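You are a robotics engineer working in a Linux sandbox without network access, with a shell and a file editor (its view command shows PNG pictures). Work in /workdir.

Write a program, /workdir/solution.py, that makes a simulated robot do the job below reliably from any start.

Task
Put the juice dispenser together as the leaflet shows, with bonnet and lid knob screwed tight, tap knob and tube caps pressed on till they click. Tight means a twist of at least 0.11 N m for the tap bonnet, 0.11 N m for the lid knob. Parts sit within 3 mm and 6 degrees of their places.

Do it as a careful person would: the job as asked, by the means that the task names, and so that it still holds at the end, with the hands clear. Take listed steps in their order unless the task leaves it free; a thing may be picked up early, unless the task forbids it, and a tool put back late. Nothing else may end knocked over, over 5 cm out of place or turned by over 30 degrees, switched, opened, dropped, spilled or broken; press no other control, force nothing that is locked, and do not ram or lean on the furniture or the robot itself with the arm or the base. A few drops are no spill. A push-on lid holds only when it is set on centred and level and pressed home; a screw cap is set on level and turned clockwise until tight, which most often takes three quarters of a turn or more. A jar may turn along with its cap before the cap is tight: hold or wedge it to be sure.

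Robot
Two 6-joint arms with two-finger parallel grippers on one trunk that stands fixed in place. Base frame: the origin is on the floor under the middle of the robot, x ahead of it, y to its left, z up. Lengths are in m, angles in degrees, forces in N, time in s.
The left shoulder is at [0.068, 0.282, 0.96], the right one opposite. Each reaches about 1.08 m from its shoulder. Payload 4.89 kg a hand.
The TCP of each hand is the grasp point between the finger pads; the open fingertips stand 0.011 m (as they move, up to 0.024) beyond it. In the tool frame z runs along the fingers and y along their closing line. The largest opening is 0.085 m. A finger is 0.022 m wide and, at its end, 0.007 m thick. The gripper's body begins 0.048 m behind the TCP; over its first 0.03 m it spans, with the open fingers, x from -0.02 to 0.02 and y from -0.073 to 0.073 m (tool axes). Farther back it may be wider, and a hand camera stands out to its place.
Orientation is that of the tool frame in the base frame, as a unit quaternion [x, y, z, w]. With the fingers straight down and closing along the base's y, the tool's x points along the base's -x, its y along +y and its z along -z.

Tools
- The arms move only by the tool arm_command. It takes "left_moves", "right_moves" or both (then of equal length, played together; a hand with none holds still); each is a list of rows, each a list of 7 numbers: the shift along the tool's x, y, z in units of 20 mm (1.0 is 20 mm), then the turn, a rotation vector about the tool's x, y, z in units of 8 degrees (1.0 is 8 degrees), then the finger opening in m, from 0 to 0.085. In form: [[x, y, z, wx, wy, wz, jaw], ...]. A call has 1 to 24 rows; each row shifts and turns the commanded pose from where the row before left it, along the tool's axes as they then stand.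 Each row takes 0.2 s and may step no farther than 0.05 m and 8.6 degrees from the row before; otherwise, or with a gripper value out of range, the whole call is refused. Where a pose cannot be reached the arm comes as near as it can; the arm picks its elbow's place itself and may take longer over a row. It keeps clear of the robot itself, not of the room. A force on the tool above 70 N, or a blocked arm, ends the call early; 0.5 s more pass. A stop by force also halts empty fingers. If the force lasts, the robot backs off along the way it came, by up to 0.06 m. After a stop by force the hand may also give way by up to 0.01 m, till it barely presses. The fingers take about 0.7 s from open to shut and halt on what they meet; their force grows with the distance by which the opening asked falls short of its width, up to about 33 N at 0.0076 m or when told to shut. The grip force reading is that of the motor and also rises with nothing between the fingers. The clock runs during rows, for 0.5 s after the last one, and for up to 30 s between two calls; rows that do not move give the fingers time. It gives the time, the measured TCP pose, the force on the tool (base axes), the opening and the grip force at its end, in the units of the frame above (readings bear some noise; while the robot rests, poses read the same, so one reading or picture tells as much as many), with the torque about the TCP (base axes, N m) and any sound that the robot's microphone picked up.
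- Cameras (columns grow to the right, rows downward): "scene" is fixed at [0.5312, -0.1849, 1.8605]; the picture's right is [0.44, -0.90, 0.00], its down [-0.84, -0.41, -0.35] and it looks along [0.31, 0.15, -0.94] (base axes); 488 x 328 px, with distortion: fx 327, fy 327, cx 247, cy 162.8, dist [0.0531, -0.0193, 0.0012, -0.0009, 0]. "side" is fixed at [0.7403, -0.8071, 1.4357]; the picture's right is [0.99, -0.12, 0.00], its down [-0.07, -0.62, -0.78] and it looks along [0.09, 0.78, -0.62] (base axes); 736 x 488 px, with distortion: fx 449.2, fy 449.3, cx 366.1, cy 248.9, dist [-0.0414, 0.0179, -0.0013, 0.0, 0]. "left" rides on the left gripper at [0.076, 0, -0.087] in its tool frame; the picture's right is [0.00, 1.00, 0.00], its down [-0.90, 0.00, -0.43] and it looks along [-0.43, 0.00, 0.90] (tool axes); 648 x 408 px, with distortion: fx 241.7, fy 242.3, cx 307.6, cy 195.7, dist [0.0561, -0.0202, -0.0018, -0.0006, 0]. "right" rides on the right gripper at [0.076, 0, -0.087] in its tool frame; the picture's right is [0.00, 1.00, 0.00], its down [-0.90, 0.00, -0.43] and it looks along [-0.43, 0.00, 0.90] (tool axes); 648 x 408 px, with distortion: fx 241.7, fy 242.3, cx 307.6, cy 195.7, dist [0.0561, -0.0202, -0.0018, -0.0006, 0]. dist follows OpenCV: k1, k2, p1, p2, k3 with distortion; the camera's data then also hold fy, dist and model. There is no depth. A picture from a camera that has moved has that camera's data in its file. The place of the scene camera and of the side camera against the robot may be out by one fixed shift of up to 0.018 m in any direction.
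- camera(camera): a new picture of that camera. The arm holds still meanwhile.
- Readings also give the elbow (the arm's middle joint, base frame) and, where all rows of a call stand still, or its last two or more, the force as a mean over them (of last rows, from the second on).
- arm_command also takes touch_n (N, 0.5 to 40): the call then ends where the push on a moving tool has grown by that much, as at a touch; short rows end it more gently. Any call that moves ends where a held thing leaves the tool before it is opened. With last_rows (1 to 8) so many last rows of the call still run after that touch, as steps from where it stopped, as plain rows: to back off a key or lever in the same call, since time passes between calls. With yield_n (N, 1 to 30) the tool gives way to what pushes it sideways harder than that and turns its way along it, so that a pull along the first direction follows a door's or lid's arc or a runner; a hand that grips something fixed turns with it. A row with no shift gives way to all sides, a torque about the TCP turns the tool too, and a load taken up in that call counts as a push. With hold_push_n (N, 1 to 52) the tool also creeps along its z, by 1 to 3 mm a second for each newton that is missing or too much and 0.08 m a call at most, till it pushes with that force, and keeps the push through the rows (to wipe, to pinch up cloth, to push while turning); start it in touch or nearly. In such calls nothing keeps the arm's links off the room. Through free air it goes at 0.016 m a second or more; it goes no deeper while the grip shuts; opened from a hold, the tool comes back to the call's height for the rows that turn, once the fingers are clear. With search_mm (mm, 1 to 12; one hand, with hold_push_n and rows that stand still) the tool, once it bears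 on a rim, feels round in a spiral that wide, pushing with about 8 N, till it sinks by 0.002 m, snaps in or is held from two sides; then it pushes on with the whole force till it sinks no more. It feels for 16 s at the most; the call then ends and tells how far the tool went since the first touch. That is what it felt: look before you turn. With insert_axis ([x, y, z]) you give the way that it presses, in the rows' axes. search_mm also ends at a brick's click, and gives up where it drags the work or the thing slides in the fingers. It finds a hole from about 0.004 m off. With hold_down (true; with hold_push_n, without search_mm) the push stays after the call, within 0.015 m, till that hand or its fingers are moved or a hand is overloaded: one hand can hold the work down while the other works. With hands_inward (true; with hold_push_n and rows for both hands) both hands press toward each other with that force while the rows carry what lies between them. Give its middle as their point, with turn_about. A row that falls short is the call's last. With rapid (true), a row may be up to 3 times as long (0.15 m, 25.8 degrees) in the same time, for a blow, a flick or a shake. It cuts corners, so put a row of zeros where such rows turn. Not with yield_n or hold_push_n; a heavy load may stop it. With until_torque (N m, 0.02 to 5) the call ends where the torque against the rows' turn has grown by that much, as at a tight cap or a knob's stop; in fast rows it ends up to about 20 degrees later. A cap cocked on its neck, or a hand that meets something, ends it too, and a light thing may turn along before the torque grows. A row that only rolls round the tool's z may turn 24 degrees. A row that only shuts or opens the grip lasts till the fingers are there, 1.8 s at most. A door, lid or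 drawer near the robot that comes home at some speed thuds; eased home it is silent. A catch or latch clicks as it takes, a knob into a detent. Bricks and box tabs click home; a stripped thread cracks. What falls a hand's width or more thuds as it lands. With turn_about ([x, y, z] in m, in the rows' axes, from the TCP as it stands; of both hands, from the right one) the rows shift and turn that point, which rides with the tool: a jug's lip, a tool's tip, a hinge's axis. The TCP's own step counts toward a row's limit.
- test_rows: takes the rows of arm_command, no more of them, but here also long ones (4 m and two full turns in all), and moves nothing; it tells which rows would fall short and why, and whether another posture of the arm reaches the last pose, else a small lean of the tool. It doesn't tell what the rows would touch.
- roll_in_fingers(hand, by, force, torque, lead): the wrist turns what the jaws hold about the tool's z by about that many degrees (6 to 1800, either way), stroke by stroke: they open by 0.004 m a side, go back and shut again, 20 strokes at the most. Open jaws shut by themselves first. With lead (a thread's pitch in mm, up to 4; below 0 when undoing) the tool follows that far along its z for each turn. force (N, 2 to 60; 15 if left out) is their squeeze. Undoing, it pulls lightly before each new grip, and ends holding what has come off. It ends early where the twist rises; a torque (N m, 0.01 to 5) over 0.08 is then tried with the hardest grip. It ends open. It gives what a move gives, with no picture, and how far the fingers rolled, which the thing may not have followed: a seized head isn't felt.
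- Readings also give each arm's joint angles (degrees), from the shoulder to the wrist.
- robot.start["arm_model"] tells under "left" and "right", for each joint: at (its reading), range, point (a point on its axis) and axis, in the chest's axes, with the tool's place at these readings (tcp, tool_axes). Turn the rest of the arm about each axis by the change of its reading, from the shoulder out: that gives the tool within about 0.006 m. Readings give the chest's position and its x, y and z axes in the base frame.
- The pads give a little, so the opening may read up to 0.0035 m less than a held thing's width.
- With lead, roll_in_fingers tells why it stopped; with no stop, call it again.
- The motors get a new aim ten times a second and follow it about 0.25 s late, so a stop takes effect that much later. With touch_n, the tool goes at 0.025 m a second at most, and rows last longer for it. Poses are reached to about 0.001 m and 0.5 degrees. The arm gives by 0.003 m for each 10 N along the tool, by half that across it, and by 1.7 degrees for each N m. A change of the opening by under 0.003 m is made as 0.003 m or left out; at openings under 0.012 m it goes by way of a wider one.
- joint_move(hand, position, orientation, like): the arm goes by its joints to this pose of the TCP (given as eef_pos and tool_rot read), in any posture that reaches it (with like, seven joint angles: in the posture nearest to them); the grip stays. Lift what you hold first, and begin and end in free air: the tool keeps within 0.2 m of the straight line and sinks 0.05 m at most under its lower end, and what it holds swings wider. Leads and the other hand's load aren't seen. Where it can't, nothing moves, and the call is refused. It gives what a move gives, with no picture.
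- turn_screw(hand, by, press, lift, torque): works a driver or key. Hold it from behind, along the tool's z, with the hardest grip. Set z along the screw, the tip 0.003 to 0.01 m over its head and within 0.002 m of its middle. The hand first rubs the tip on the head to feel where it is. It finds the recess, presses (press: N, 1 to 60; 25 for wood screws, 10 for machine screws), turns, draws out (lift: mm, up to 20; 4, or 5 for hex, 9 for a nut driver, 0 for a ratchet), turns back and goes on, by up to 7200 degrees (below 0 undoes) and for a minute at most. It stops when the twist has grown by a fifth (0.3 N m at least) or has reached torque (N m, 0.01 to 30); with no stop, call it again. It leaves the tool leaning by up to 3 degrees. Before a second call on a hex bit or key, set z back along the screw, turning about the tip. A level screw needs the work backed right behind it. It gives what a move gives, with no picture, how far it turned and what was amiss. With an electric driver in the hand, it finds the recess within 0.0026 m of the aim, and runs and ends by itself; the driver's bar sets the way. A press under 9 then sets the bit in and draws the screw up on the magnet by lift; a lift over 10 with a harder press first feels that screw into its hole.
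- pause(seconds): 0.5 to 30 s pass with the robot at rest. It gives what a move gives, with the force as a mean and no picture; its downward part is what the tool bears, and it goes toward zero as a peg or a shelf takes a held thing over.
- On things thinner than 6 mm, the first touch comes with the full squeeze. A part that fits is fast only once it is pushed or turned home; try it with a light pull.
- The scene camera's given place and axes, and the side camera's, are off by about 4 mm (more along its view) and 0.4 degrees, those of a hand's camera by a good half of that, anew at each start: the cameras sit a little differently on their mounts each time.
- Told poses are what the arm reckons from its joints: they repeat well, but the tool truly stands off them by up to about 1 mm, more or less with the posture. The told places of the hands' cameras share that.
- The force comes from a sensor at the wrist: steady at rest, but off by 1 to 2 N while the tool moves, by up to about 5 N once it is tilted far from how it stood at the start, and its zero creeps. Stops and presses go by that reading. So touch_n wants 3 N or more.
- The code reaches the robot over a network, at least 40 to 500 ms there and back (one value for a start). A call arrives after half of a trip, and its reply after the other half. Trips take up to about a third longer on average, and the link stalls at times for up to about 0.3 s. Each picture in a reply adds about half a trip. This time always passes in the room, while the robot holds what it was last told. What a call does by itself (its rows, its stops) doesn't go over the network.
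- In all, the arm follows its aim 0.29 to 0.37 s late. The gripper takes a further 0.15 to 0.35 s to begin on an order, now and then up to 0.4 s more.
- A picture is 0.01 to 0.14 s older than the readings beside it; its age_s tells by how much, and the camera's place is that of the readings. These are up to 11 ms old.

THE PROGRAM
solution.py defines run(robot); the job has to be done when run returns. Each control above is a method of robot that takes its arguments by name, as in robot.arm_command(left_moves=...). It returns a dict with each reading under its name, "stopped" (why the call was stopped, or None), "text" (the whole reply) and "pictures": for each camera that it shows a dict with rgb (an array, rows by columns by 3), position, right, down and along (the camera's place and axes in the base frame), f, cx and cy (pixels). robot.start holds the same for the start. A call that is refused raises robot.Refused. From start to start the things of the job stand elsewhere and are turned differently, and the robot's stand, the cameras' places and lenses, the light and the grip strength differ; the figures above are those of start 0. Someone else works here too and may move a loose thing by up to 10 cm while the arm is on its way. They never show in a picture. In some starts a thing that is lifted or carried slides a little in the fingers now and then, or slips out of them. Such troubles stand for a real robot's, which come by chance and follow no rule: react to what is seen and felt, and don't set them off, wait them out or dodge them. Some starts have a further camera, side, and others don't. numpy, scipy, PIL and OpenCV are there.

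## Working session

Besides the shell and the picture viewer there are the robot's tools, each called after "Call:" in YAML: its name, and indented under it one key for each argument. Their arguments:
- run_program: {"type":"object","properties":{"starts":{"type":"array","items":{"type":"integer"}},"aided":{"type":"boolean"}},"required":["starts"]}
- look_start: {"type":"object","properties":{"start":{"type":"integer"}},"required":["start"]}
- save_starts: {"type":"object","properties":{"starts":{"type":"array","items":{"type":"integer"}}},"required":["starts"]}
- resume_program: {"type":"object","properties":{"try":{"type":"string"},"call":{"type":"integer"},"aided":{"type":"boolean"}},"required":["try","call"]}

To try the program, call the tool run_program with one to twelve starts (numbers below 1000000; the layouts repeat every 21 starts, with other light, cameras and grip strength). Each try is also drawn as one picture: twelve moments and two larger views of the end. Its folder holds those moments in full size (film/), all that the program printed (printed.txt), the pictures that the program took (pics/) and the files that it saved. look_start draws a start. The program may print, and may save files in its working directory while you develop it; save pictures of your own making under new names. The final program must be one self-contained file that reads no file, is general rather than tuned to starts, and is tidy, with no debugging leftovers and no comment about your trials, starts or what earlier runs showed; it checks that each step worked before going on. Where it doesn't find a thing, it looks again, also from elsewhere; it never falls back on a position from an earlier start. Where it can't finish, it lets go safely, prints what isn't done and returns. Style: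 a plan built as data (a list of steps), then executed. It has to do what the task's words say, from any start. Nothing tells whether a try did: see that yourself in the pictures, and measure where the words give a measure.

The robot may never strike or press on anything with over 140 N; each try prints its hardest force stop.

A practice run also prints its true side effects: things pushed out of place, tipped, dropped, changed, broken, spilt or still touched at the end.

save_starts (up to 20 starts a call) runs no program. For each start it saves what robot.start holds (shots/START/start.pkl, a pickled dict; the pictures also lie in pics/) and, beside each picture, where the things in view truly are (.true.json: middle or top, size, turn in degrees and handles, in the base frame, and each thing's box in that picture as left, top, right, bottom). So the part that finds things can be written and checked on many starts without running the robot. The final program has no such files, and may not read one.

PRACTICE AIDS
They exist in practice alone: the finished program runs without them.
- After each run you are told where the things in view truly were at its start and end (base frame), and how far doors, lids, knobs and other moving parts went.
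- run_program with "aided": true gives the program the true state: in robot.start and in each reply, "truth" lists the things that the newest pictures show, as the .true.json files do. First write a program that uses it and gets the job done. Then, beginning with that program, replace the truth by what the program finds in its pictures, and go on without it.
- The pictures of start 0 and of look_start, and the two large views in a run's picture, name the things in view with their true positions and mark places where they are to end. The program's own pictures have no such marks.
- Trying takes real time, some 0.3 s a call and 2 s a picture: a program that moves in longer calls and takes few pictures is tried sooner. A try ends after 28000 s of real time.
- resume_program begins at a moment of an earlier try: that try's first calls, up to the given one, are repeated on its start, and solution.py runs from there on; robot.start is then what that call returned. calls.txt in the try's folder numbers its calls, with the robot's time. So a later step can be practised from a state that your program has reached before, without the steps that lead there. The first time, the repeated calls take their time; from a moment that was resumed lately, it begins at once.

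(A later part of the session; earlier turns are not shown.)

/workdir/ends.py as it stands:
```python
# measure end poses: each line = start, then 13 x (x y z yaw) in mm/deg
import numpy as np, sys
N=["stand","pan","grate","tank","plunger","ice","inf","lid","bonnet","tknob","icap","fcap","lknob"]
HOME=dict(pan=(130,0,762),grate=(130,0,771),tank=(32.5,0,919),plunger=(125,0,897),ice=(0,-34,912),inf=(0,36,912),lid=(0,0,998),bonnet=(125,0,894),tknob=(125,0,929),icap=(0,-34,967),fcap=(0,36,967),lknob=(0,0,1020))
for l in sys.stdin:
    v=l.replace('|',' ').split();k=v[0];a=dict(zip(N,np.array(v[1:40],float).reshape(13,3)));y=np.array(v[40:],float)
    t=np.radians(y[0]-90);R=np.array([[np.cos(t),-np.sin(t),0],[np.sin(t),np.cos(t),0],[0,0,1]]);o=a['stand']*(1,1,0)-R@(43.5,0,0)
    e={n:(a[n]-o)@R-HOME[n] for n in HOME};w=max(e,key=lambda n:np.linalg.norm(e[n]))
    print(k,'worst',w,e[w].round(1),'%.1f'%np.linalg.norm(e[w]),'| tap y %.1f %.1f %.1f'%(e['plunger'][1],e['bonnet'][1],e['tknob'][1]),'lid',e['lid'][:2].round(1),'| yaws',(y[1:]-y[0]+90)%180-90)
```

```bash
cd /workdir && for s in 3 5 6 9 11; do echo "== $s"; grep -hE "FORCED|TROUBLE|INSPECT|seat lid|CRASH|END lid t" runs/042_start$s/log.txt | cut -c1-150 | head -24; done
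```

```text
== 3
[82 p21 149] FORCED tuck 70
[143 p38 305]   INSPECT lid at [0.828 0.012 0.748]: m0.71 e219 err [ 0.1  0.2 -0.1] tilt 6.0/6
[159 p42 340] FORCED-note back_off to [ 0.782 -0.04   0.842]
[163 p43 347] FORCED 0.013235938535818528 [0.838 0.155 1.069]
[164 p43 351] TROUBLE in send the lid slipped out of the fingers support 0.65 ([0.836, 0.151, 0.998], 0)
[217 p60 439]   INSPECT lid at [0.837 0.152 0.979]: m0.69 e207 err [ 0.6  0.1 -0.2] tilt 0.0/0
[217 p60 439]     seat lid True [ 0.7  0.7 -0.1] tilt 0.0 proud -0.1
[218 p60 446] END lid true off [1.5 1.1 0. ] yaw 0 tilt 0
== 5
[82 p21 188] FORCED tuck 100
[143 p38 374]   INSPECT lid at [0.853 0.004 0.746]: m0.70 e217 err [ 0.4 -0.6  0.1] tilt 5.8/6
[181 p46 476] FORCED 0.013156715178741861 [0.832 0.142 1.067]
[182 p46 480] TROUBLE in send the lid slipped out of the fingers support 0.68 ([0.832, 0.143, 0.998], 0)
[236 p63 601]   INSPECT lid at [0.832 0.142 0.979]: m0.71 e218 err [ 0.6 -0.2  0.3] tilt 0.1/0
[236 p63 601]     seat lid True [-0.9 -1.2  0.4] tilt 0.1 proud 0.4
[237 p63 610] END lid true off [-0.5 -0.6  0. ] yaw 0 tilt 0
== 6
[114 p27 205] FORCED tuck 100
[171 p44 348]   INSPECT lid at [ 0.834 -0.231  0.748]: m0.77 e251 err [0.5 0.1 0.2] tilt 5.9/6
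[187 p48 387] FORCED-note back_off to [ 0.784 -0.286  0.84 ]
[187 p48 387] FORCED 0.03495093455877557 [ 0.798 -0.106  1.072]
[188 p48 394] TROUBLE in send the lid slipped out of the fingers support 0.72 ([0.779, -0.114, 1.006], 0)
[242 p65 490]   INSPECT lid at [ 0.823 -0.093  0.979]: m0.62 e166 err [ 0.1  0.6 -0.3] tilt 0.1/0
[242 p65 490]     seat lid False [41.7 24.5  7.8] tilt 0.1 proud 7.8
[268 p71 528]     seat lid True [-0.4  0.3  0.8] tilt 0.3 proud 0.8
[269 p71 532] END lid true off [-0.6 -0.5  0. ] yaw 0 tilt 0
== 9
[45 p14 86] TROUBLE in spot the lid is not where it was support 0.12 ([0.83, -0.052, 0.803], 0)
[98 p28 181] TROUBLE in position the stand does not slide support 0.76 ([0.785, -0.079, 0.803], 0)
[181 p49 338] FORCED tuck 130
[239 p66 486]   INSPECT lid at [ 0.891 -0.213  0.75 ]: m0.81 e275 err [-0.5  0.9  0.8] tilt 7.6/8
[255 p70 524] FORCED-note back_off to [ 0.941 -0.269  0.843]
[259 p71 531] FORCED 0.011377802431071424 [ 0.827 -0.089  1.068]
[260 p71 535] TROUBLE in send the lid slipped out of the fingers support 0.70 ([0.827, -0.089, 0.998], 0)
[314 p88 633]   INSPECT lid at [ 0.828 -0.089  0.979]: m0.60 e162 err [-0.9  1.1  0.9] tilt 0.1/0
[314 p88 633]     seat lid True [ 2.  -0.3  1. ] tilt 0.1 proud 1.0
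[315 p88 640] END lid true off [ 0.7 -0.2  0. ] yaw 0 tilt 0
== 11
[82 p21 175] FORCED tuck 100
[141 p38 337]   INSPECT lid at [ 0.851 -0.075  0.747]: m0.72 e225 err [-0.3  0.2  0. ] tilt 5.8/6
[154 p40 376] TROUBLE in send the lid slipped out of the fingers support 0.80 ([0.851, -0.078, 0.766], 6)
[213 p57 546]   INSPECT lid at [ 0.85  -0.075  0.748]: m0.75 e243 err [-0.9  0.8 -0.1] tilt 5.8/6
[233 p62 596] FORCED 0.010736895959405761 [0.818 0.061 1.07 ]
[234 p62 600] TROUBLE in send the lid slipped out of the fingers support 0.53 ([0.824, 0.063, 0.998], 0)
[288 p79 709]   INSPECT lid at [0.824 0.063 0.979]: m0.71 e219 err [ 0.2  0.  -0.1] tilt 0.3/0
[288 p79 709]     seat lid True [-0.3 -0.4 -0. ] tilt 0.3 proud 0.0
[289 p79 717] END lid true off [ 0.4 -0.9  0. ] yaw 0 tilt 0
```

```bash
cd /workdir && ./build.sh && rm -rf src_043 && cp -r src src_043 && md5sum solution.py && wc -l solution.py && awk 'length>120' solution.py; grep -nE "truth|pickle|open\(|_log|print\(" solution.py; python3 unused.py; sed -n '196,215p' src/c_vision.py
```

```text
3e21477cdf43c82e930c5bf77f4d301f  solution.py
2196 solution.py
2172:                print(f"Trying to {what}: {trouble}")
2196:    print("Not done: " + ", ".join(map(str, job.todo)) if job.todo else "The dispenser is put together.")
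local find_leaflet {'score'}
def run
long lines []
def best_match(pose, sights, shifts, turns=((0, 0, 0),)):
    """Of these shifts and turns of a pose, the one whose outlines follow the pictures' edges best."""
    poses = [Pose(pose.p, rot(turn) @ pose.R) for turn in turns]
    scores = np.zeros((len(poses), len(shifts)))
    for (k, turned), (view, outline) in product(enumerate(poses), sights):
        world = placed(turned, outline)
        for some in np.array_split(world, 1 + len(world) * len(shifts) // 200000):
            grain = view.sample(view.grain, view.project(some[:, :3] + shifts[:, None]))
            scores[k] += np.einsum("ijk,jk->i", grain, doubled(view.trace(some)[1]))
    k, j = np.unravel_index(scores.argmax(), scores.shape)
    return poses[k].shifted(shifts[j])


def refit(pose, sights, freedom, shifts, *turn_sets):
    """Fits a pose from where it is, then from the best of these shifts with each set of turns.
    A later fit counts only if it is clearly better."""
    best = None, -1.0
    for guess in (pose, *(best_match(pose, sights, shifts, turns) for turns in turn_sets)):
        fit = fit_outline(guess, sights, freedom, (1.4, 1.0, 0.8, 0.7))
        best = fit if fit[1] > best[1] + 0.08 else best
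```

Call:
run_program:
  starts: [176,177,178,179,180,181,182,183,184,185,186,188]

```text
start 176: the program ran to its end; ended at 1736 s after 844 calls; force stops 0; side effects: none; picture: runs/043_start176/film.png
truly, at the start (base frame, m): juice dispenser stand middle [0.814, 0.257, 0.803], turned -79.0 degrees; drip pan middle [0.71, 0.029, 0.75], turned 46.0 degrees; drip grate middle [0.756, -0.13, 0.756], turned 23.0 degrees; juice tank middle [0.853, 0.481, 0.807], turned 97.0 degrees; tap plunger middle [0.638, 0.285, 0.769], turned -36.0 degrees; ice tube middle [0.571, 0.526, 0.796], turned -37.0 degrees; fruit infuser middle [0.635, 0.47, 0.796], turned -93.0 degrees; tank lid middle [0.934, 0.037, 0.759], turned -64.0 degrees; tap bonnet middle [0.532, 0.677, 0.748], turned -79.0 degrees; tap knob middle [0.591, 0.666, 0.753], turned -54.0 degrees; ice tube cap middle [0.888, 0.702, 0.747], turned -22.0 degrees; fruit infuser cap middle [0.76, 0.629, 0.747], turned -138.0 degrees; lid knob middle [0.948, -0.177, 0.754], turned 159.0 degrees
truly, at the end (base frame, m): juice dispenser stand middle [0.734, 0.164, 0.803], turned -75.0 degrees; drip pan middle [0.651, 0.143, 0.762], turned 104.0 degrees; drip grate middle [0.651, 0.143, 0.771], turned 104.0 degrees; juice tank middle [0.746, 0.166, 0.919], turned -76.0 degrees; tap plunger middle [0.656, 0.144, 0.897], turned 10.0 degrees; ice tube middle [0.768, 0.207, 0.912], turned -142.0 degrees; fruit infuser middle [0.786, 0.139, 0.912], turned 170.0 degrees; tank lid middle [0.778, 0.173, 0.998], turned -79.0 degrees; tap bonnet middle [0.656, 0.143, 0.894], turned -148.0 degrees; tap knob middle [0.656, 0.144, 0.929], turned -113.0 degrees; ice tube cap middle [0.768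, 0.207, 0.967], turned -127.0 degrees; fruit infuser cap middle [0.786, 0.139, 0.967], turned 118.0 degrees; lid knob middle [0.778, 0.173, 1.02], turned -169.0 degrees
Trying to place the plunger: the plunger slipped out of the fingers
Trying to place the plunger: the plunger slid in the fingers
The dispenser is put together.

start 177: the program ran to its end; ended at 1476 s after 696 calls; force stops 0; side effects: none; picture: runs/043_start177/film.png
truly, at the start (base frame, m): juice dispenser stand middle [0.83, -0.052, 0.803], turned -107.0 degrees; drip pan middle [0.646, -0.216, 0.75], turned 112.0 degrees; drip grate middle [0.751, -0.244, 0.756], turned -102.0 degrees; juice tank middle [0.904, 0.167, 0.807], turned -110.0 degrees; tap plunger middle [0.753, 0.214, 0.769], turned -178.0 degrees; ice tube middle [1.027, 0.281, 0.796], turned 69.0 degrees; fruit infuser middle [0.787, 0.394, 0.796], turned -93.0 degrees; tank lid middle [0.884, -0.281, 0.759], turned -1.0 degrees; tap bonnet middle [0.847, 0.323, 0.748], turned 12.0 degrees; tap knob middle [1.071, 0.213, 0.753], turned 155.0 degrees; ice tube cap middle [0.859, 0.456, 0.747], turned 106.0 degrees; fruit infuser cap middle [0.923, 0.376, 0.747], turned 169.0 degrees; lid knob middle [0.758, -0.44, 0.754], turned 14.0 degrees
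truly, at the end (base frame, m): juice dispenser stand middle [0.759, -0.104, 0.803], turned -103.0 degrees; drip pan middle [0.674, -0.084, 0.762], turned 77.0 degrees; drip grate middle [0.674, -0.084, 0.771], turned -103.0 degrees; juice tank middle [0.77, -0.107, 0.919], turned -104.0 degrees; tap plunger middle [0.68, -0.084, 0.897], turned 167.0 degrees; ice tube middle [0.81, -0.081, 0.912], turned 112.0 degrees; fruit infuser middle [0.793, -0.149, 0.912], turned -63.0 degrees; tank lid middle [0.802, -0.114, 0.998], turned 15.0 degrees; tap bonnet middle [0.68, -0.084, 0.894], turned -21.0 degrees; tap knob middle [0.68, -0.084, 0.929], turned 108.0 degrees; ice tube cap middle [0.81, -0.081, 0.967], turned 144.0 degrees; fruit infuser cap middle [0.793, -0.149, 0.967], turned -163.0 degrees; lid knob middle [0.802, -0.114, 1.02], turned 44.0 degrees
The dispenser is put together.

start 178: the program ran to its end; ended at 1134 s after 615 calls; force stops 0; side effects: none; picture: runs/043_start178/film.png
truly, at the start (base frame, m): juice dispenser stand middle [0.837, -0.068, 0.803], turned -92.0 degrees; drip pan middle [0.719, -0.24, 0.75], turned 9.0 degrees; drip grate middle [0.821, -0.497, 0.756], turned -92.0 degrees; juice tank middle [0.833, 0.124, 0.807], turned -99.0 degrees; tap plunger middle [0.803, 0.378, 0.769], turned -11.0 degrees; ice tube middle [0.842, 0.284, 0.796], turned 165.0 degrees; fruit infuser middle [0.972, 0.067, 0.796], turned -6.0 degrees; tank lid middle [0.858, -0.331, 0.759], turned 84.0 degrees; tap bonnet middle [0.935, 0.302, 0.748], turned 32.0 degrees; tap knob middle [0.754, 0.288, 0.753], turned -113.0 degrees; ice tube cap middle [0.652, 0.057, 0.747], turned -155.0 degrees; fruit infuser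 cap middle [0.655, 0.177, 0.747], turned -100.0 degrees; lid knob middle [0.673, -0.355, 0.754], turned 63.0 degrees
truly, at the end (base frame, m): juice dispenser stand middle [0.757, -0.11, 0.803], turned -90.0 degrees; drip pan middle [0.67, -0.111, 0.762], turned 90.0 degrees; drip grate middle [0.67, -0.111, 0.771], turned -90.0 degrees; juice tank middle [0.769, -0.109, 0.919], turned -90.0 degrees; tap plunger middle [0.676, -0.109, 0.897], turned -50.0 degrees; ice tube middle [0.801, -0.075, 0.912], turned -144.0 degrees; fruit infuser middle [0.801, -0.145, 0.912], turned 59.0 degrees; tank lid middle [0.802, -0.109, 0.998], turned 109.0 degrees; tap bonnet middle [0.676, -0.109, 0.894], turned 39.0 degrees; tap knob middle [0.676, -0.109, 0.929], turned -137.0 degrees; ice tube cap middle [0.801, -0.075, 0.967], turned -90.0 degrees; fruit infuser cap middle [0.801, -0.145, 0.967], turned -49.0 degrees; lid knob middle [0.802, -0.109, 1.02], turned 88.0 degrees
The dispenser is put together.

start 179: the program ran to its end; ended at 1335 s after 656 calls; force stops 0; side effects: none; picture: runs/043_start179/film.png
truly, at the start (base frame, m): juice dispenser stand middle [0.78, 0.061, 0.803], turned -88.0 degrees; drip pan middle [0.719, -0.374, 0.75], turned -47.0 degrees; drip grate middle [0.72, -0.139, 0.756], turned -149.0 degrees; juice tank middle [0.863, 0.286, 0.807], turned -108.0 degrees; tap plunger middle [0.994, 0.079, 0.769], turned 100.0 degrees; ice tube middle [0.985, 0.519, 0.796], turned 140.0 degrees; fruit infuser middle [0.705, 0.438, 0.796], turned 91.0 degrees; tank lid middle [0.885, -0.167, 0.759], turned -78.0 degrees; tap bonnet middle [0.893, 0.454, 0.748], turned 123.0 degrees; tap knob middle [0.687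, 0.185, 0.753], turned 153.0 degrees; ice tube cap middle [0.624, 0.537, 0.747], turned 167.0 degrees; fruit infuser cap middle [0.647, 0.265, 0.747], turned -67.0 degrees; lid knob middle [0.906, -0.314, 0.754], turned 57.0 degrees
truly, at the end (base frame, m): juice dispenser stand middle [0.731, 0.072, 0.803], turned -89.0 degrees; drip pan middle [0.645, 0.071, 0.762], turned -88.0 degrees; drip grate middle [0.644, 0.071, 0.771], turned -88.0 degrees; juice tank middle [0.743, 0.071, 0.919], turned -89.0 degrees; tap plunger middle [0.65, 0.069, 0.897], turned 143.0 degrees; ice tube middle [0.774, 0.105, 0.912], turned -145.0 degrees; fruit infuser middle [0.775, 0.035, 0.912], turned -3.0 degrees; tank lid middle [0.775, 0.071, 0.998], turned -48.0 degrees; tap bonnet middle [0.65, 0.069, 0.894], turned 64.0 degrees; tap knob middle [0.65, 0.069, 0.929], turned 167.0 degrees; ice tube cap middle [0.774, 0.105, 0.967], turned 32.0 degrees; fruit infuser cap middle [0.775, 0.035, 0.967], turned -157.0 degrees; lid knob middle [0.775, 0.071, 1.02], turned 86.0 degrees
Trying to place the bonnet: the bonnet is not where it was
The dispenser is put together.

start 180: the program ran to its end; ended at 1453 s after 693 calls; force stops 0; side effects: none; picture: runs/043_start180/film.png
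truly, at the start (base frame, m): juice dispenser stand middle [0.86, 0.119, 0.803], turned -77.0 degrees; drip pan middle [0.883, -0.337, 0.75], turned -81.0 degrees; drip grate middle [0.743, -0.29, 0.756], turned 7.0 degrees; juice tank middle [0.862, 0.322, 0.807], turned -79.0 degrees; tap plunger middle [0.663, 0.335, 0.769], turned 179.0 degrees; ice tube middle [0.993, 0.435, 0.796], turned -12.0 degrees; fruit infuser middle [0.882, 0.464, 0.796], turned -3.0 degrees; tank lid middle [0.75, -0.115, 0.759], turned 101.0 degrees; tap bonnet middle [0.723, 0.5, 0.748], turned -108.0 degrees; tap knob middle [0.586, 0.389, 0.753], turned 71.0 degrees; ice tube cap middle [0.658, 0.147, 0.747], turned -50.0 degrees; fruit infuser cap middle [0.623, 0.482, 0.747], turned -152.0 degrees; lid knob middle [1.011, -0.255, 0.754], turned -97.0 degrees
truly, at the end (base frame, m): juice dispenser stand middle [0.761, 0.115, 0.803], turned -79.0 degrees; drip pan middle [0.676, 0.099, 0.762], turned -79.0 degrees; drip grate middle [0.676, 0.099, 0.771], turned 101.0 degrees; juice tank middle [0.772, 0.116, 0.919], turned -80.0 degrees; tap plunger middle [0.681, 0.1, 0.897], turned 157.0 degrees; ice tube middle [0.798, 0.154, 0.912], turned 76.0 degrees; fruit infuser middle [0.81, 0.086, 0.912], turned -95.0 degrees; tank lid middle [0.804, 0.12, 0.998], turned 49.0 degrees; tap bonnet middle [0.681, 0.099, 0.894], turned -135.0 degrees; tap knob middle [0.681, 0.1, 0.929], turned 40.0 degrees; ice tube cap middle [0.798, 0.154, 0.967], turned -103.0 degrees; fruit infuser cap middle [0.81, 0.086, 0.967], turned 112.0 degrees; lid knob middle [0.804, 0.12, 1.02], turned -68.0 degrees
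Trying to position the stand: the ice cap is not where it was
Trying to place the lid: the lid slipped out of the fingers
The dispenser is put together.

start 181: the program ran to its end; ended at 1506 s after 720 calls; force stops 0; side effects: none; picture: runs/043_start181/film.png
truly, at the start (base frame, m): juice dispenser stand middle [0.833, 0.023, 0.803], turned 91.0 degrees; drip pan middle [0.707, -0.161, 0.75], turned -7.0 degrees; drip grate middle [0.706, -0.296, 0.756], turned 16.0 degrees; juice tank middle [0.973, 0.342, 0.807], turned -167.0 degrees; tap plunger middle [0.8, -0.127, 0.769], turned 56.0 degrees; ice tube middle [0.786, 0.318, 0.796], turned 13.0 degrees; fruit infuser middle [0.698, 0.171, 0.796], turned -172.0 degrees; tank lid middle [0.904, -0.251, 0.759], turned -55.0 degrees; tap bonnet middle [0.695, 0.374, 0.748], turned -6.0 degrees; tap knob middle [0.651, 0.044, 0.753], turned 72.0 degrees; ice tube cap middle [0.688, 0.549, 0.747], turned -157.0 degrees; fruit infuser cap middle [0.694, 0.284, 0.747], turned 41.0 degrees; lid knob middle [0.787, -0.412, 0.754], turned 153.0 degrees
truly, at the end (base frame, m): juice dispenser stand middle [0.77, 0.127, 0.803], turned 96.0 degrees; drip pan middle [0.855, 0.136, 0.762], turned -84.0 degrees; drip grate middle [0.856, 0.136, 0.771], turned -84.0 degrees; juice tank middle [0.759, 0.126, 0.919], turned 95.0 degrees; tap plunger middle [0.851, 0.134, 0.897], turned 88.0 degrees; ice tube middle [0.729, 0.089, 0.912], turned -78.0 degrees; fruit infuser middle [0.723, 0.158, 0.912], turned 123.0 degrees; tank lid middle [0.726, 0.122, 0.998], turned -22.0 degrees; tap bonnet middle [0.851, 0.134, 0.894], turned -158.0 degrees; tap knob middle [0.851, 0.134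, 0.929], turned 102.0 degrees; ice tube cap middle [0.729, 0.089, 0.967], turned 93.0 degrees; fruit infuser cap middle [0.723, 0.158, 0.967], turned -53.0 degrees; lid knob middle [0.726, 0.122, 1.02], turned -159.0 degrees
Trying to place the ice cap: the ice cap is not where it was
The dispenser is put together.

start 182: the program ran to its end; ended at 1471 s after 706 calls; force stops 0; side effects: none; picture: runs/043_start182/film.png
truly, at the start (base frame, m): juice dispenser stand middle [0.836, 0.025, 0.803], turned 86.0 degrees; drip pan middle [0.715, -0.18, 0.75], turned 130.0 degrees; drip grate middle [0.787, -0.313, 0.756], turned -179.0 degrees; juice tank middle [0.837, 0.276, 0.807], turned -82.0 degrees; tap plunger middle [0.668, -0.08, 0.769], turned 37.0 degrees; ice tube middle [1.007, 0.47, 0.796], turned 18.0 degrees; fruit infuser middle [0.669, 0.406, 0.796], turned 132.0 degrees; tank lid middle [0.976, -0.231, 0.759], turned 124.0 degrees; tap bonnet middle [0.639, 0.04, 0.748], turned 93.0 degrees; tap knob middle [0.653, 0.185, 0.753], turned -140.0 degrees; ice tube cap middle [0.611, 0.331, 0.747], turned 32.0 degrees; fruit infuser cap middle [0.675, 0.508, 0.747], turned 111.0 degrees; lid knob middle [0.809, -0.196, 0.754], turned 140.0 degrees
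truly, at the end (base frame, m): juice dispenser stand middle [0.771, 0.139, 0.803], turned 91.0 degrees; drip pan middle [0.858, 0.14, 0.762], turned -89.0 degrees; drip grate middle [0.858, 0.141, 0.771], turned 91.0 degrees; juice tank middle [0.76, 0.14, 0.919], turned 90.0 degrees; tap plunger middle [0.853, 0.139, 0.897], turned 45.0 degrees; ice tube middle [0.728, 0.105, 0.912], turned -66.0 degrees; fruit infuser middle [0.728, 0.176, 0.912], turned 36.0 degrees; tank lid middle [0.728, 0.141, 0.998], turned 148.0 degrees; tap bonnet middle [0.853, 0.14, 0.894], turned -15.0 degrees; tap knob middle [0.853, 0.139, 0.929], turned -41.0 degrees; ice tube cap middle [0.728, 0.105, 0.967], turned -68.0 degrees; fruit infuser cap middle [0.728, 0.176, 0.967], turned 0.0 degrees; lid knob middle [0.728, 0.141, 1.02], turned 165.0 degrees
The dispenser is put together.

start 183: the program ran to its end; ended at 1535 s after 715 calls; force stops 0; side effects: none; picture: runs/043_start183/film.png
truly, at the start (base frame, m): juice dispenser stand middle [0.8, 0.017, 0.803], turned -98.0 degrees; drip pan middle [0.7, -0.184, 0.75], turned 104.0 degrees; drip grate middle [0.785, -0.448, 0.756], turned -40.0 degrees; juice tank middle [1.003, 0.252, 0.807], turned -87.0 degrees; tap plunger middle [0.873, -0.156, 0.769], turned -63.0 degrees; ice tube middle [1.124, 0.389, 0.796], turned 155.0 degrees; fruit infuser middle [0.658, 0.279, 0.796], turned -89.0 degrees; tank lid middle [0.87, -0.278, 0.759], turned -98.0 degrees; tap bonnet middle [0.781, 0.366, 0.748], turned 87.0 degrees; tap knob middle [0.625, 0.327, 0.753], turned 100.0 degrees; ice tube cap middle [0.747, 0.276, 0.747], turned -104.0 degrees; fruit infuser cap middle [0.731, 0.174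, 0.747], turned 26.0 degrees; lid knob middle [0.875, -0.434, 0.754], turned 154.0 degrees
truly, at the end (base frame, m): juice dispenser stand middle [0.758, 0.14, 0.803], turned -102.0 degrees; drip pan middle [0.674, 0.157, 0.762], turned 78.0 degrees; drip grate middle [0.674, 0.158, 0.771], turned -102.0 degrees; juice tank middle [0.769, 0.138, 0.919], turned -103.0 degrees; tap plunger middle [0.679, 0.159, 0.897], turned -64.0 degrees; ice tube middle [0.808, 0.164, 0.912], turned -132.0 degrees; fruit infuser middle [0.793, 0.095, 0.912], turned 158.0 degrees; tank lid middle [0.8, 0.13, 0.998], turned -82.0 degrees; tap bonnet middle [0.679, 0.159, 0.894], turned 97.0 degrees; tap knob middle [0.679, 0.159, 0.929], turned 104.0 degrees; ice tube cap middle [0.808, 0.164, 0.967], turned 55.0 degrees; fruit infuser cap middle [0.793, 0.095, 0.967], turned -141.0 degrees; lid knob middle [0.8, 0.13, 1.02], turned -160.0 degrees
Trying to place the tank: the tank is not where it was
Trying to place the tank: the tank slid in the fingers
The dispenser is put together.

start 184: the program ran to its end; ended at 1138 s after 605 calls; force stops 0; side effects: none; picture: runs/043_start184/film.png
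truly, at the start (base frame, m): juice dispenser stand middle [0.858, -0.177, 0.803], turned -100.0 degrees; drip pan middle [0.659, -0.342, 0.75], turned 157.0 degrees; drip grate middle [0.697, -0.654, 0.756], turned 145.0 degrees; juice tank middle [1.022, 0.03, 0.807], turned 86.0 degrees; tap plunger middle [0.876, -0.344, 0.769], turned 56.0 degrees; ice tube middle [0.896, 0.257, 0.796], turned -138.0 degrees; fruit infuser middle [0.707, 0.206, 0.796], turned 29.0 degrees; tank lid middle [0.815, -0.474, 0.759], turned -106.0 degrees; tap bonnet middle [0.802, 0.002, 0.748], turned 66.0 degrees; tap knob middle [0.642, -0.249, 0.753], turned -108.0 degrees; ice tube cap middle [0.728, 0.015, 0.747], turned -76.0 degrees; fruit infuser cap middle [0.808, 0.159, 0.747], turned -168.0 degrees; lid knob middle [0.639, -0.518, 0.754], turned 37.0 degrees
truly, at the end (base frame, m): juice dispenser stand middle [0.77, -0.136, 0.803], turned -103.0 degrees; drip pan middle [0.686, -0.118, 0.762], turned 78.0 degrees; drip grate middle [0.686, -0.118, 0.771], turned 78.0 degrees; juice tank middle [0.782, -0.139, 0.919], turned -102.0 degrees; tap plunger middle [0.692, -0.119, 0.897], turned 80.0 degrees; ice tube middle [0.821, -0.112, 0.912], turned -98.0 degrees; fruit infuser middle [0.806, -0.182, 0.912], turned -107.0 degrees; tank lid middle [0.815, -0.146, 0.998], turned -96.0 degrees; tap bonnet middle [0.692, -0.119, 0.894], turned 75.0 degrees; tap knob middle [0.692, -0.119, 0.929], turned -97.0 degrees; ice tube cap middle [0.821, -0.112, 0.967], turned -37.0 degrees; fruit infuser cap middle [0.806, -0.182, 0.967], turned 101.0 degrees; lid knob middle [0.815, -0.146, 1.02], turned 62.0 degrees
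The dispenser is put together.

start 185: the program ran to its end; ended at 1172 s after 646 calls; force stops 0; side effects: none; picture: runs/043_start185/film.png
truly, at the start (base frame, m): juice dispenser stand middle [0.752, -0.158, 0.803], turned -97.0 degrees; drip pan middle [0.682, -0.329, 0.75], turned 180.0 degrees; drip grate middle [0.673, -0.467, 0.756], turned -107.0 degrees; juice tank middle [0.844, 0.074, 0.807], turned -51.0 degrees; tap plunger middle [0.938, -0.103, 0.769], turned 15.0 degrees; ice tube middle [0.673, 0.163, 0.796], turned 75.0 degrees; fruit infuser middle [0.99, 0.257, 0.796], turned 11.0 degrees; tank lid middle [0.863, -0.38, 0.759], turned -103.0 degrees; tap bonnet middle [0.953, 0.334, 0.748], turned 103.0 degrees; tap knob middle [0.661, 0.073, 0.753], turned -106.0 degrees; ice tube cap middle [0.851, 0.314, 0.747], turned -103.0 degrees; fruit infuser cap middle [0.713, 0.293, 0.747], turned 20.0 degrees; lid knob middle [0.912, -0.251, 0.754], turned 153.0 degrees
truly, at the end (base frame, m): juice dispenser stand middle [0.752, -0.158, 0.803], turned -97.0 degrees; drip pan middle [0.665, -0.147, 0.762], turned -97.0 degrees; drip grate middle [0.665, -0.147, 0.771], turned -97.0 degrees; juice tank middle [0.764, -0.159, 0.919], turned -98.0 degrees; tap plunger middle [0.672, -0.146, 0.897], turned 55.0 degrees; fruit infuser middle [0.791, -0.199, 0.912], turned 55.0 degrees; tank lid middle [0.796, -0.164, 0.998], turned -87.0 degrees; tap bonnet middle [0.672, -0.147, 0.894], turned 67.0 degrees; tap knob middle [0.672, -0.146, 0.929], turned -111.0 degrees; ice tube cap middle [0.8, -0.13, 0.967], turned -32.0 degrees; fruit infuser cap middle [0.791, -0.199, 0.967], turned 57.0 degrees; lid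 knob middle [0.796, -0.164, 1.02], turned 48.0 degrees
The dispenser is put together.

start 186: the program ran to its end; ended at 1293 s after 664 calls; force stops 0; side effects: none; picture: runs/043_start186/film.png
truly, at the start (base frame, m): juice dispenser stand middle [0.803, -0.042, 0.803], turned -88.0 degrees; drip pan middle [0.641, -0.193, 0.75], turned -179.0 degrees; drip grate middle [0.78, -0.45, 0.756], turned -9.0 degrees; juice tank middle [0.89, 0.181, 0.807], turned -89.0 degrees; tap plunger middle [0.735, 0.204, 0.769], turned 126.0 degrees; ice tube middle [1.019, 0.013, 0.796], turned -74.0 degrees; fruit infuser middle [0.954, 0.382, 0.796], turned 102.0 degrees; tank lid middle [0.827, -0.271, 0.759], turned 144.0 degrees; tap bonnet middle [0.66, 0.301, 0.748], turned -26.0 degrees; tap knob middle [0.966, 0.324, 0.753], turned -87.0 degrees; ice tube cap middle [0.802, 0.334, 0.747], turned 113.0 degrees; fruit infuser cap middle [0.726, 0.42, 0.747], turned -11.0 degrees; lid knob middle [0.633, -0.317, 0.754], turned 72.0 degrees
truly, at the end (base frame, m): juice dispenser stand middle [0.746, -0.082, 0.803], turned -87.0 degrees; drip pan middle [0.659, -0.086, 0.762], turned 93.0 degrees; drip grate middle [0.659, -0.086, 0.771], turned 93.0 degrees; juice tank middle [0.757, -0.082, 0.919], turned -88.0 degrees; tap plunger middle [0.665, -0.085, 0.897], turned 101.0 degrees; ice tube middle [0.789, -0.046, 0.912], turned -10.0 degrees; fruit infuser middle [0.791, -0.116, 0.912], turned 148.0 degrees; tank lid middle [0.791, -0.08, 0.998], turned 166.0 degrees; tap bonnet middle [0.665, -0.085, 0.894], turned -50.0 degrees; tap knob middle [0.665, -0.085, 0.929], turned -84.0 degrees; ice tube cap middle [0.789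, -0.046, 0.967], turned 27.0 degrees; fruit infuser cap middle [0.791, -0.116, 0.967], turned 25.0 degrees; lid knob middle [0.791, -0.08, 1.02], turned 94.0 degrees
The dispenser is put together.

start 188: the program ran to its end; ended at 1379 s after 718 calls; force stops 0; side effects: none; picture: runs/043_start188/film.png
truly, at the start (base frame, m): juice dispenser stand middle [0.85, -0.102, 0.803], turned -97.0 degrees; drip pan middle [0.674, -0.426, 0.75], turned -153.0 degrees; drip grate middle [0.658, -0.568, 0.756], turned -63.0 degrees; juice tank middle [0.96, 0.122, 0.807], turned 180.0 degrees; tap plunger middle [0.632, -0.121, 0.769], turned -65.0 degrees; ice tube middle [0.721, 0.337, 0.796], turned 164.0 degrees; fruit infuser middle [0.797, 0.303, 0.796], turned 138.0 degrees; tank lid middle [0.86, -0.355, 0.759], turned -92.0 degrees; tap bonnet middle [0.668, -0.022, 0.748], turned 171.0 degrees; tap knob middle [0.752, 0.146, 0.753], turned -94.0 degrees; ice tube cap middle [0.892, 0.309, 0.747], turned -3.0 degrees; fruit infuser cap middle [0.704, 0.089, 0.747], turned -56.0 degrees; lid knob middle [0.788, -0.476, 0.754], turned -111.0 degrees
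truly, at the end (base frame, m): juice dispenser stand middle [0.762, -0.117, 0.803], turned -95.0 degrees; drip pan middle [0.676, -0.11, 0.762], turned -95.0 degrees; drip grate middle [0.675, -0.11, 0.771], turned -95.0 degrees; juice tank middle [0.774, -0.119, 0.919], turned -95.0 degrees; tap plunger middle [0.682, -0.112, 0.897], turned -70.0 degrees; ice tube middle [0.809, -0.087, 0.912], turned -146.0 degrees; fruit infuser middle [0.804, -0.157, 0.912], turned 178.0 degrees; tank lid middle [0.807, -0.122, 0.998], turned -77.0 degrees; tap bonnet middle [0.682, -0.112, 0.894], turned 162.0 degrees; tap knob middle [0.682, -0.112, 0.929], turned -113.0 degrees; ice tube cap middle [0.809, -0.087, 0.967], turned 37.0 degrees; fruit infuser cap middle [0.804, -0.157, 0.967], turned -68.0 degrees; lid knob middle [0.807, -0.122, 1.02], turned -81.0 degrees
Trying to place the ice tube: the ice tube slid in the fingers
The dispenser is put together.
```

```bash
cd /workdir && python3 ends.py <<'E'
176 734 164 803 651 143 762 651 143 771 746 166 919 656 144 897 768 207 912 786 139 912 778 173 998 656 143 894 656 144 929 768 207 967 786 139 967 778 173 1020 | -75 104 104 -76
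177 759 -104 803 674 -84 762 674 -84 771 770 -107 919 680 -84 897 810 -81 912 793 -149 912 802 -114 998 680 -84 894 680 -84 929 810 -81 967 793 -149 967 802 -114 1020 | -103 77 -103 -104
178 757 -110 803 670 -111 762 670 -111 771 769 -109 919 676 -109 897 801 -75 912 801 -145 912 802 -109 998 676 -109 894 676 -109 929 801 -75 967 801 -145 967 802 -109 1020 | -90 90 -90 -90
179 731 72 803 645 71 762 644 71 771 743 71 919 650 69 897 774 105 912 775 35 912 775 71 998 650 69 894 650 69 929 774 105 967 775 35 967 775 71 1020 | -89 -88 -88 -89
180 761 115 803 676 99 762 676 99 771 772 116 919 681 100 897 798 154 912 810 86 912 804 120 998 681 99 894 681 100 929 798 154 967 810 86 967 804 120 1020 | -79 -79 101 -80
181 770 127 803 855 136 762 856 136 771 759 126 919 851 134 897 729 89 912 723 158 912 726 122 998 851 134 894 851 134 929 729 89 967 723 158 967 726 122 1020 | 96 -84 -84 95
182 771 139 803 858 140 762 858 141 771 760 140 919 853 139 897 728 105 912 728 176 912 728 141 998 853 140 894 853 139 929 728 105 967 728 176 967 728 141 1020 | 91 -89 91 90
183 758 140 803 674 157 762 674 158 771 769 138 919 679 159 897 808 164 912 793 95 912 800 130 998 679 159 894 679 159 929 808 164 967 793 95 967 800 130 1020 | -102 78 -102 -103
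184 770 -136 803 686 -118 762 686 -118 771 782 -139 919 692 -119 897 821 -112 912 806 -182 912 815 -146 998 692 -119 894 692 -119 929 821 -112 967 806 -182 967 815 -146 1020 | -103 78 78 -102
185 752 -158 803 665 -147 762 665 -147 771 764 -159 919 672 -146 897 800 -130 912 791 -199 912 796 -164 998 672 -147 894 672 -146 929 800 -130 967 791 -199 967 796 -164 1020 | -97 -97 -97 -98
186 746 -82 803 659 -86 762 659 -86 771 757 -82 919 665 -85 897 789 -46 912 791 -116 912 791 -80 998 665 -85 894 665 -85 929 789 -46 967 791 -116 967 791 -80 1020 | -87 93 93 -88
188 762 -117 803 676 -110 762 675 -110 771 774 -119 919 682 -112 897 809 -87 912 804 -157 912 807 -122 998 682 -112 894 682 -112 929 809 -87 967 804 -157 967 807 -122 1020 | -95 -95 -95 -95
E
```

```text
176 worst lid [-1.3  2.7  0. ] 3.0 | tap y -0.9 0.1 -0.9 lid [-1.3  2.7] | yaws [-1. -1. -1.]
177 worst plunger [-0.  -1.7  0. ] 1.7 | tap y -1.7 -1.7 -1.7 lid [-0.6  0.1] | yaws [ 0.  0. -1.]
178 worst lid [-1.5 -1.   0. ] 1.8 | tap y -1.0 -1.0 -1.0 lid [-1.5 -1. ] | yaws [0. 0. 0.]
179 worst lid [-0.5  1.8  0. ] 1.8 | tap y 1.6 1.6 1.6 lid [-0.5  1.8] | yaws [1. 1. 0.]
180 worst lid [0.3 3.3 0. ] 3.3 | tap y -0.5 0.4 -0.5 lid [0.3 3.3] | yaws [ 0.  0. -1.]
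181 worst plunger [-0.2 -1.5  0. ] 1.5 | tap y -1.5 -1.5 -1.5 lid [-0.8 -0.4] | yaws [ 0.  0. -1.]
182 worst lid [0.5 2.8 0. ] 2.8 | tap y -1.4 -0.4 -1.4 lid [0.5 2.8] | yaws [ 0.  0. -1.]
183 worst plunger [-0.3 -2.2  0. ] 2.2 | tap y -2.2 -2.2 -2.2 lid [0.3 1. ] | yaws [ 0.  0. -1.]
184 worst lid [-2.6 -0.4  0. ] 2.6 | tap y 1.0 1.0 1.0 lid [-2.6 -0.4] | yaws [1. 1. 1.]
185 worst plunger [-0.6 -2.2  0. ] 2.3 | tap y -2.2 -1.2 -2.2 lid [-0.9  0.6] | yaws [ 0.  0. -1.]
186 worst lid [-1.5  0.4  0. ] 1.6 | tap y -1.2 -1.2 -1.2 lid [-1.5  0.4] | yaws [ 0.  0. -1.]
188 worst plunger [-1.4  2.   0. ] 2.4 | tap y 2.0 2.0 2.0 lid [-1.8  1.1] | yaws [0. 0. 0.]
```

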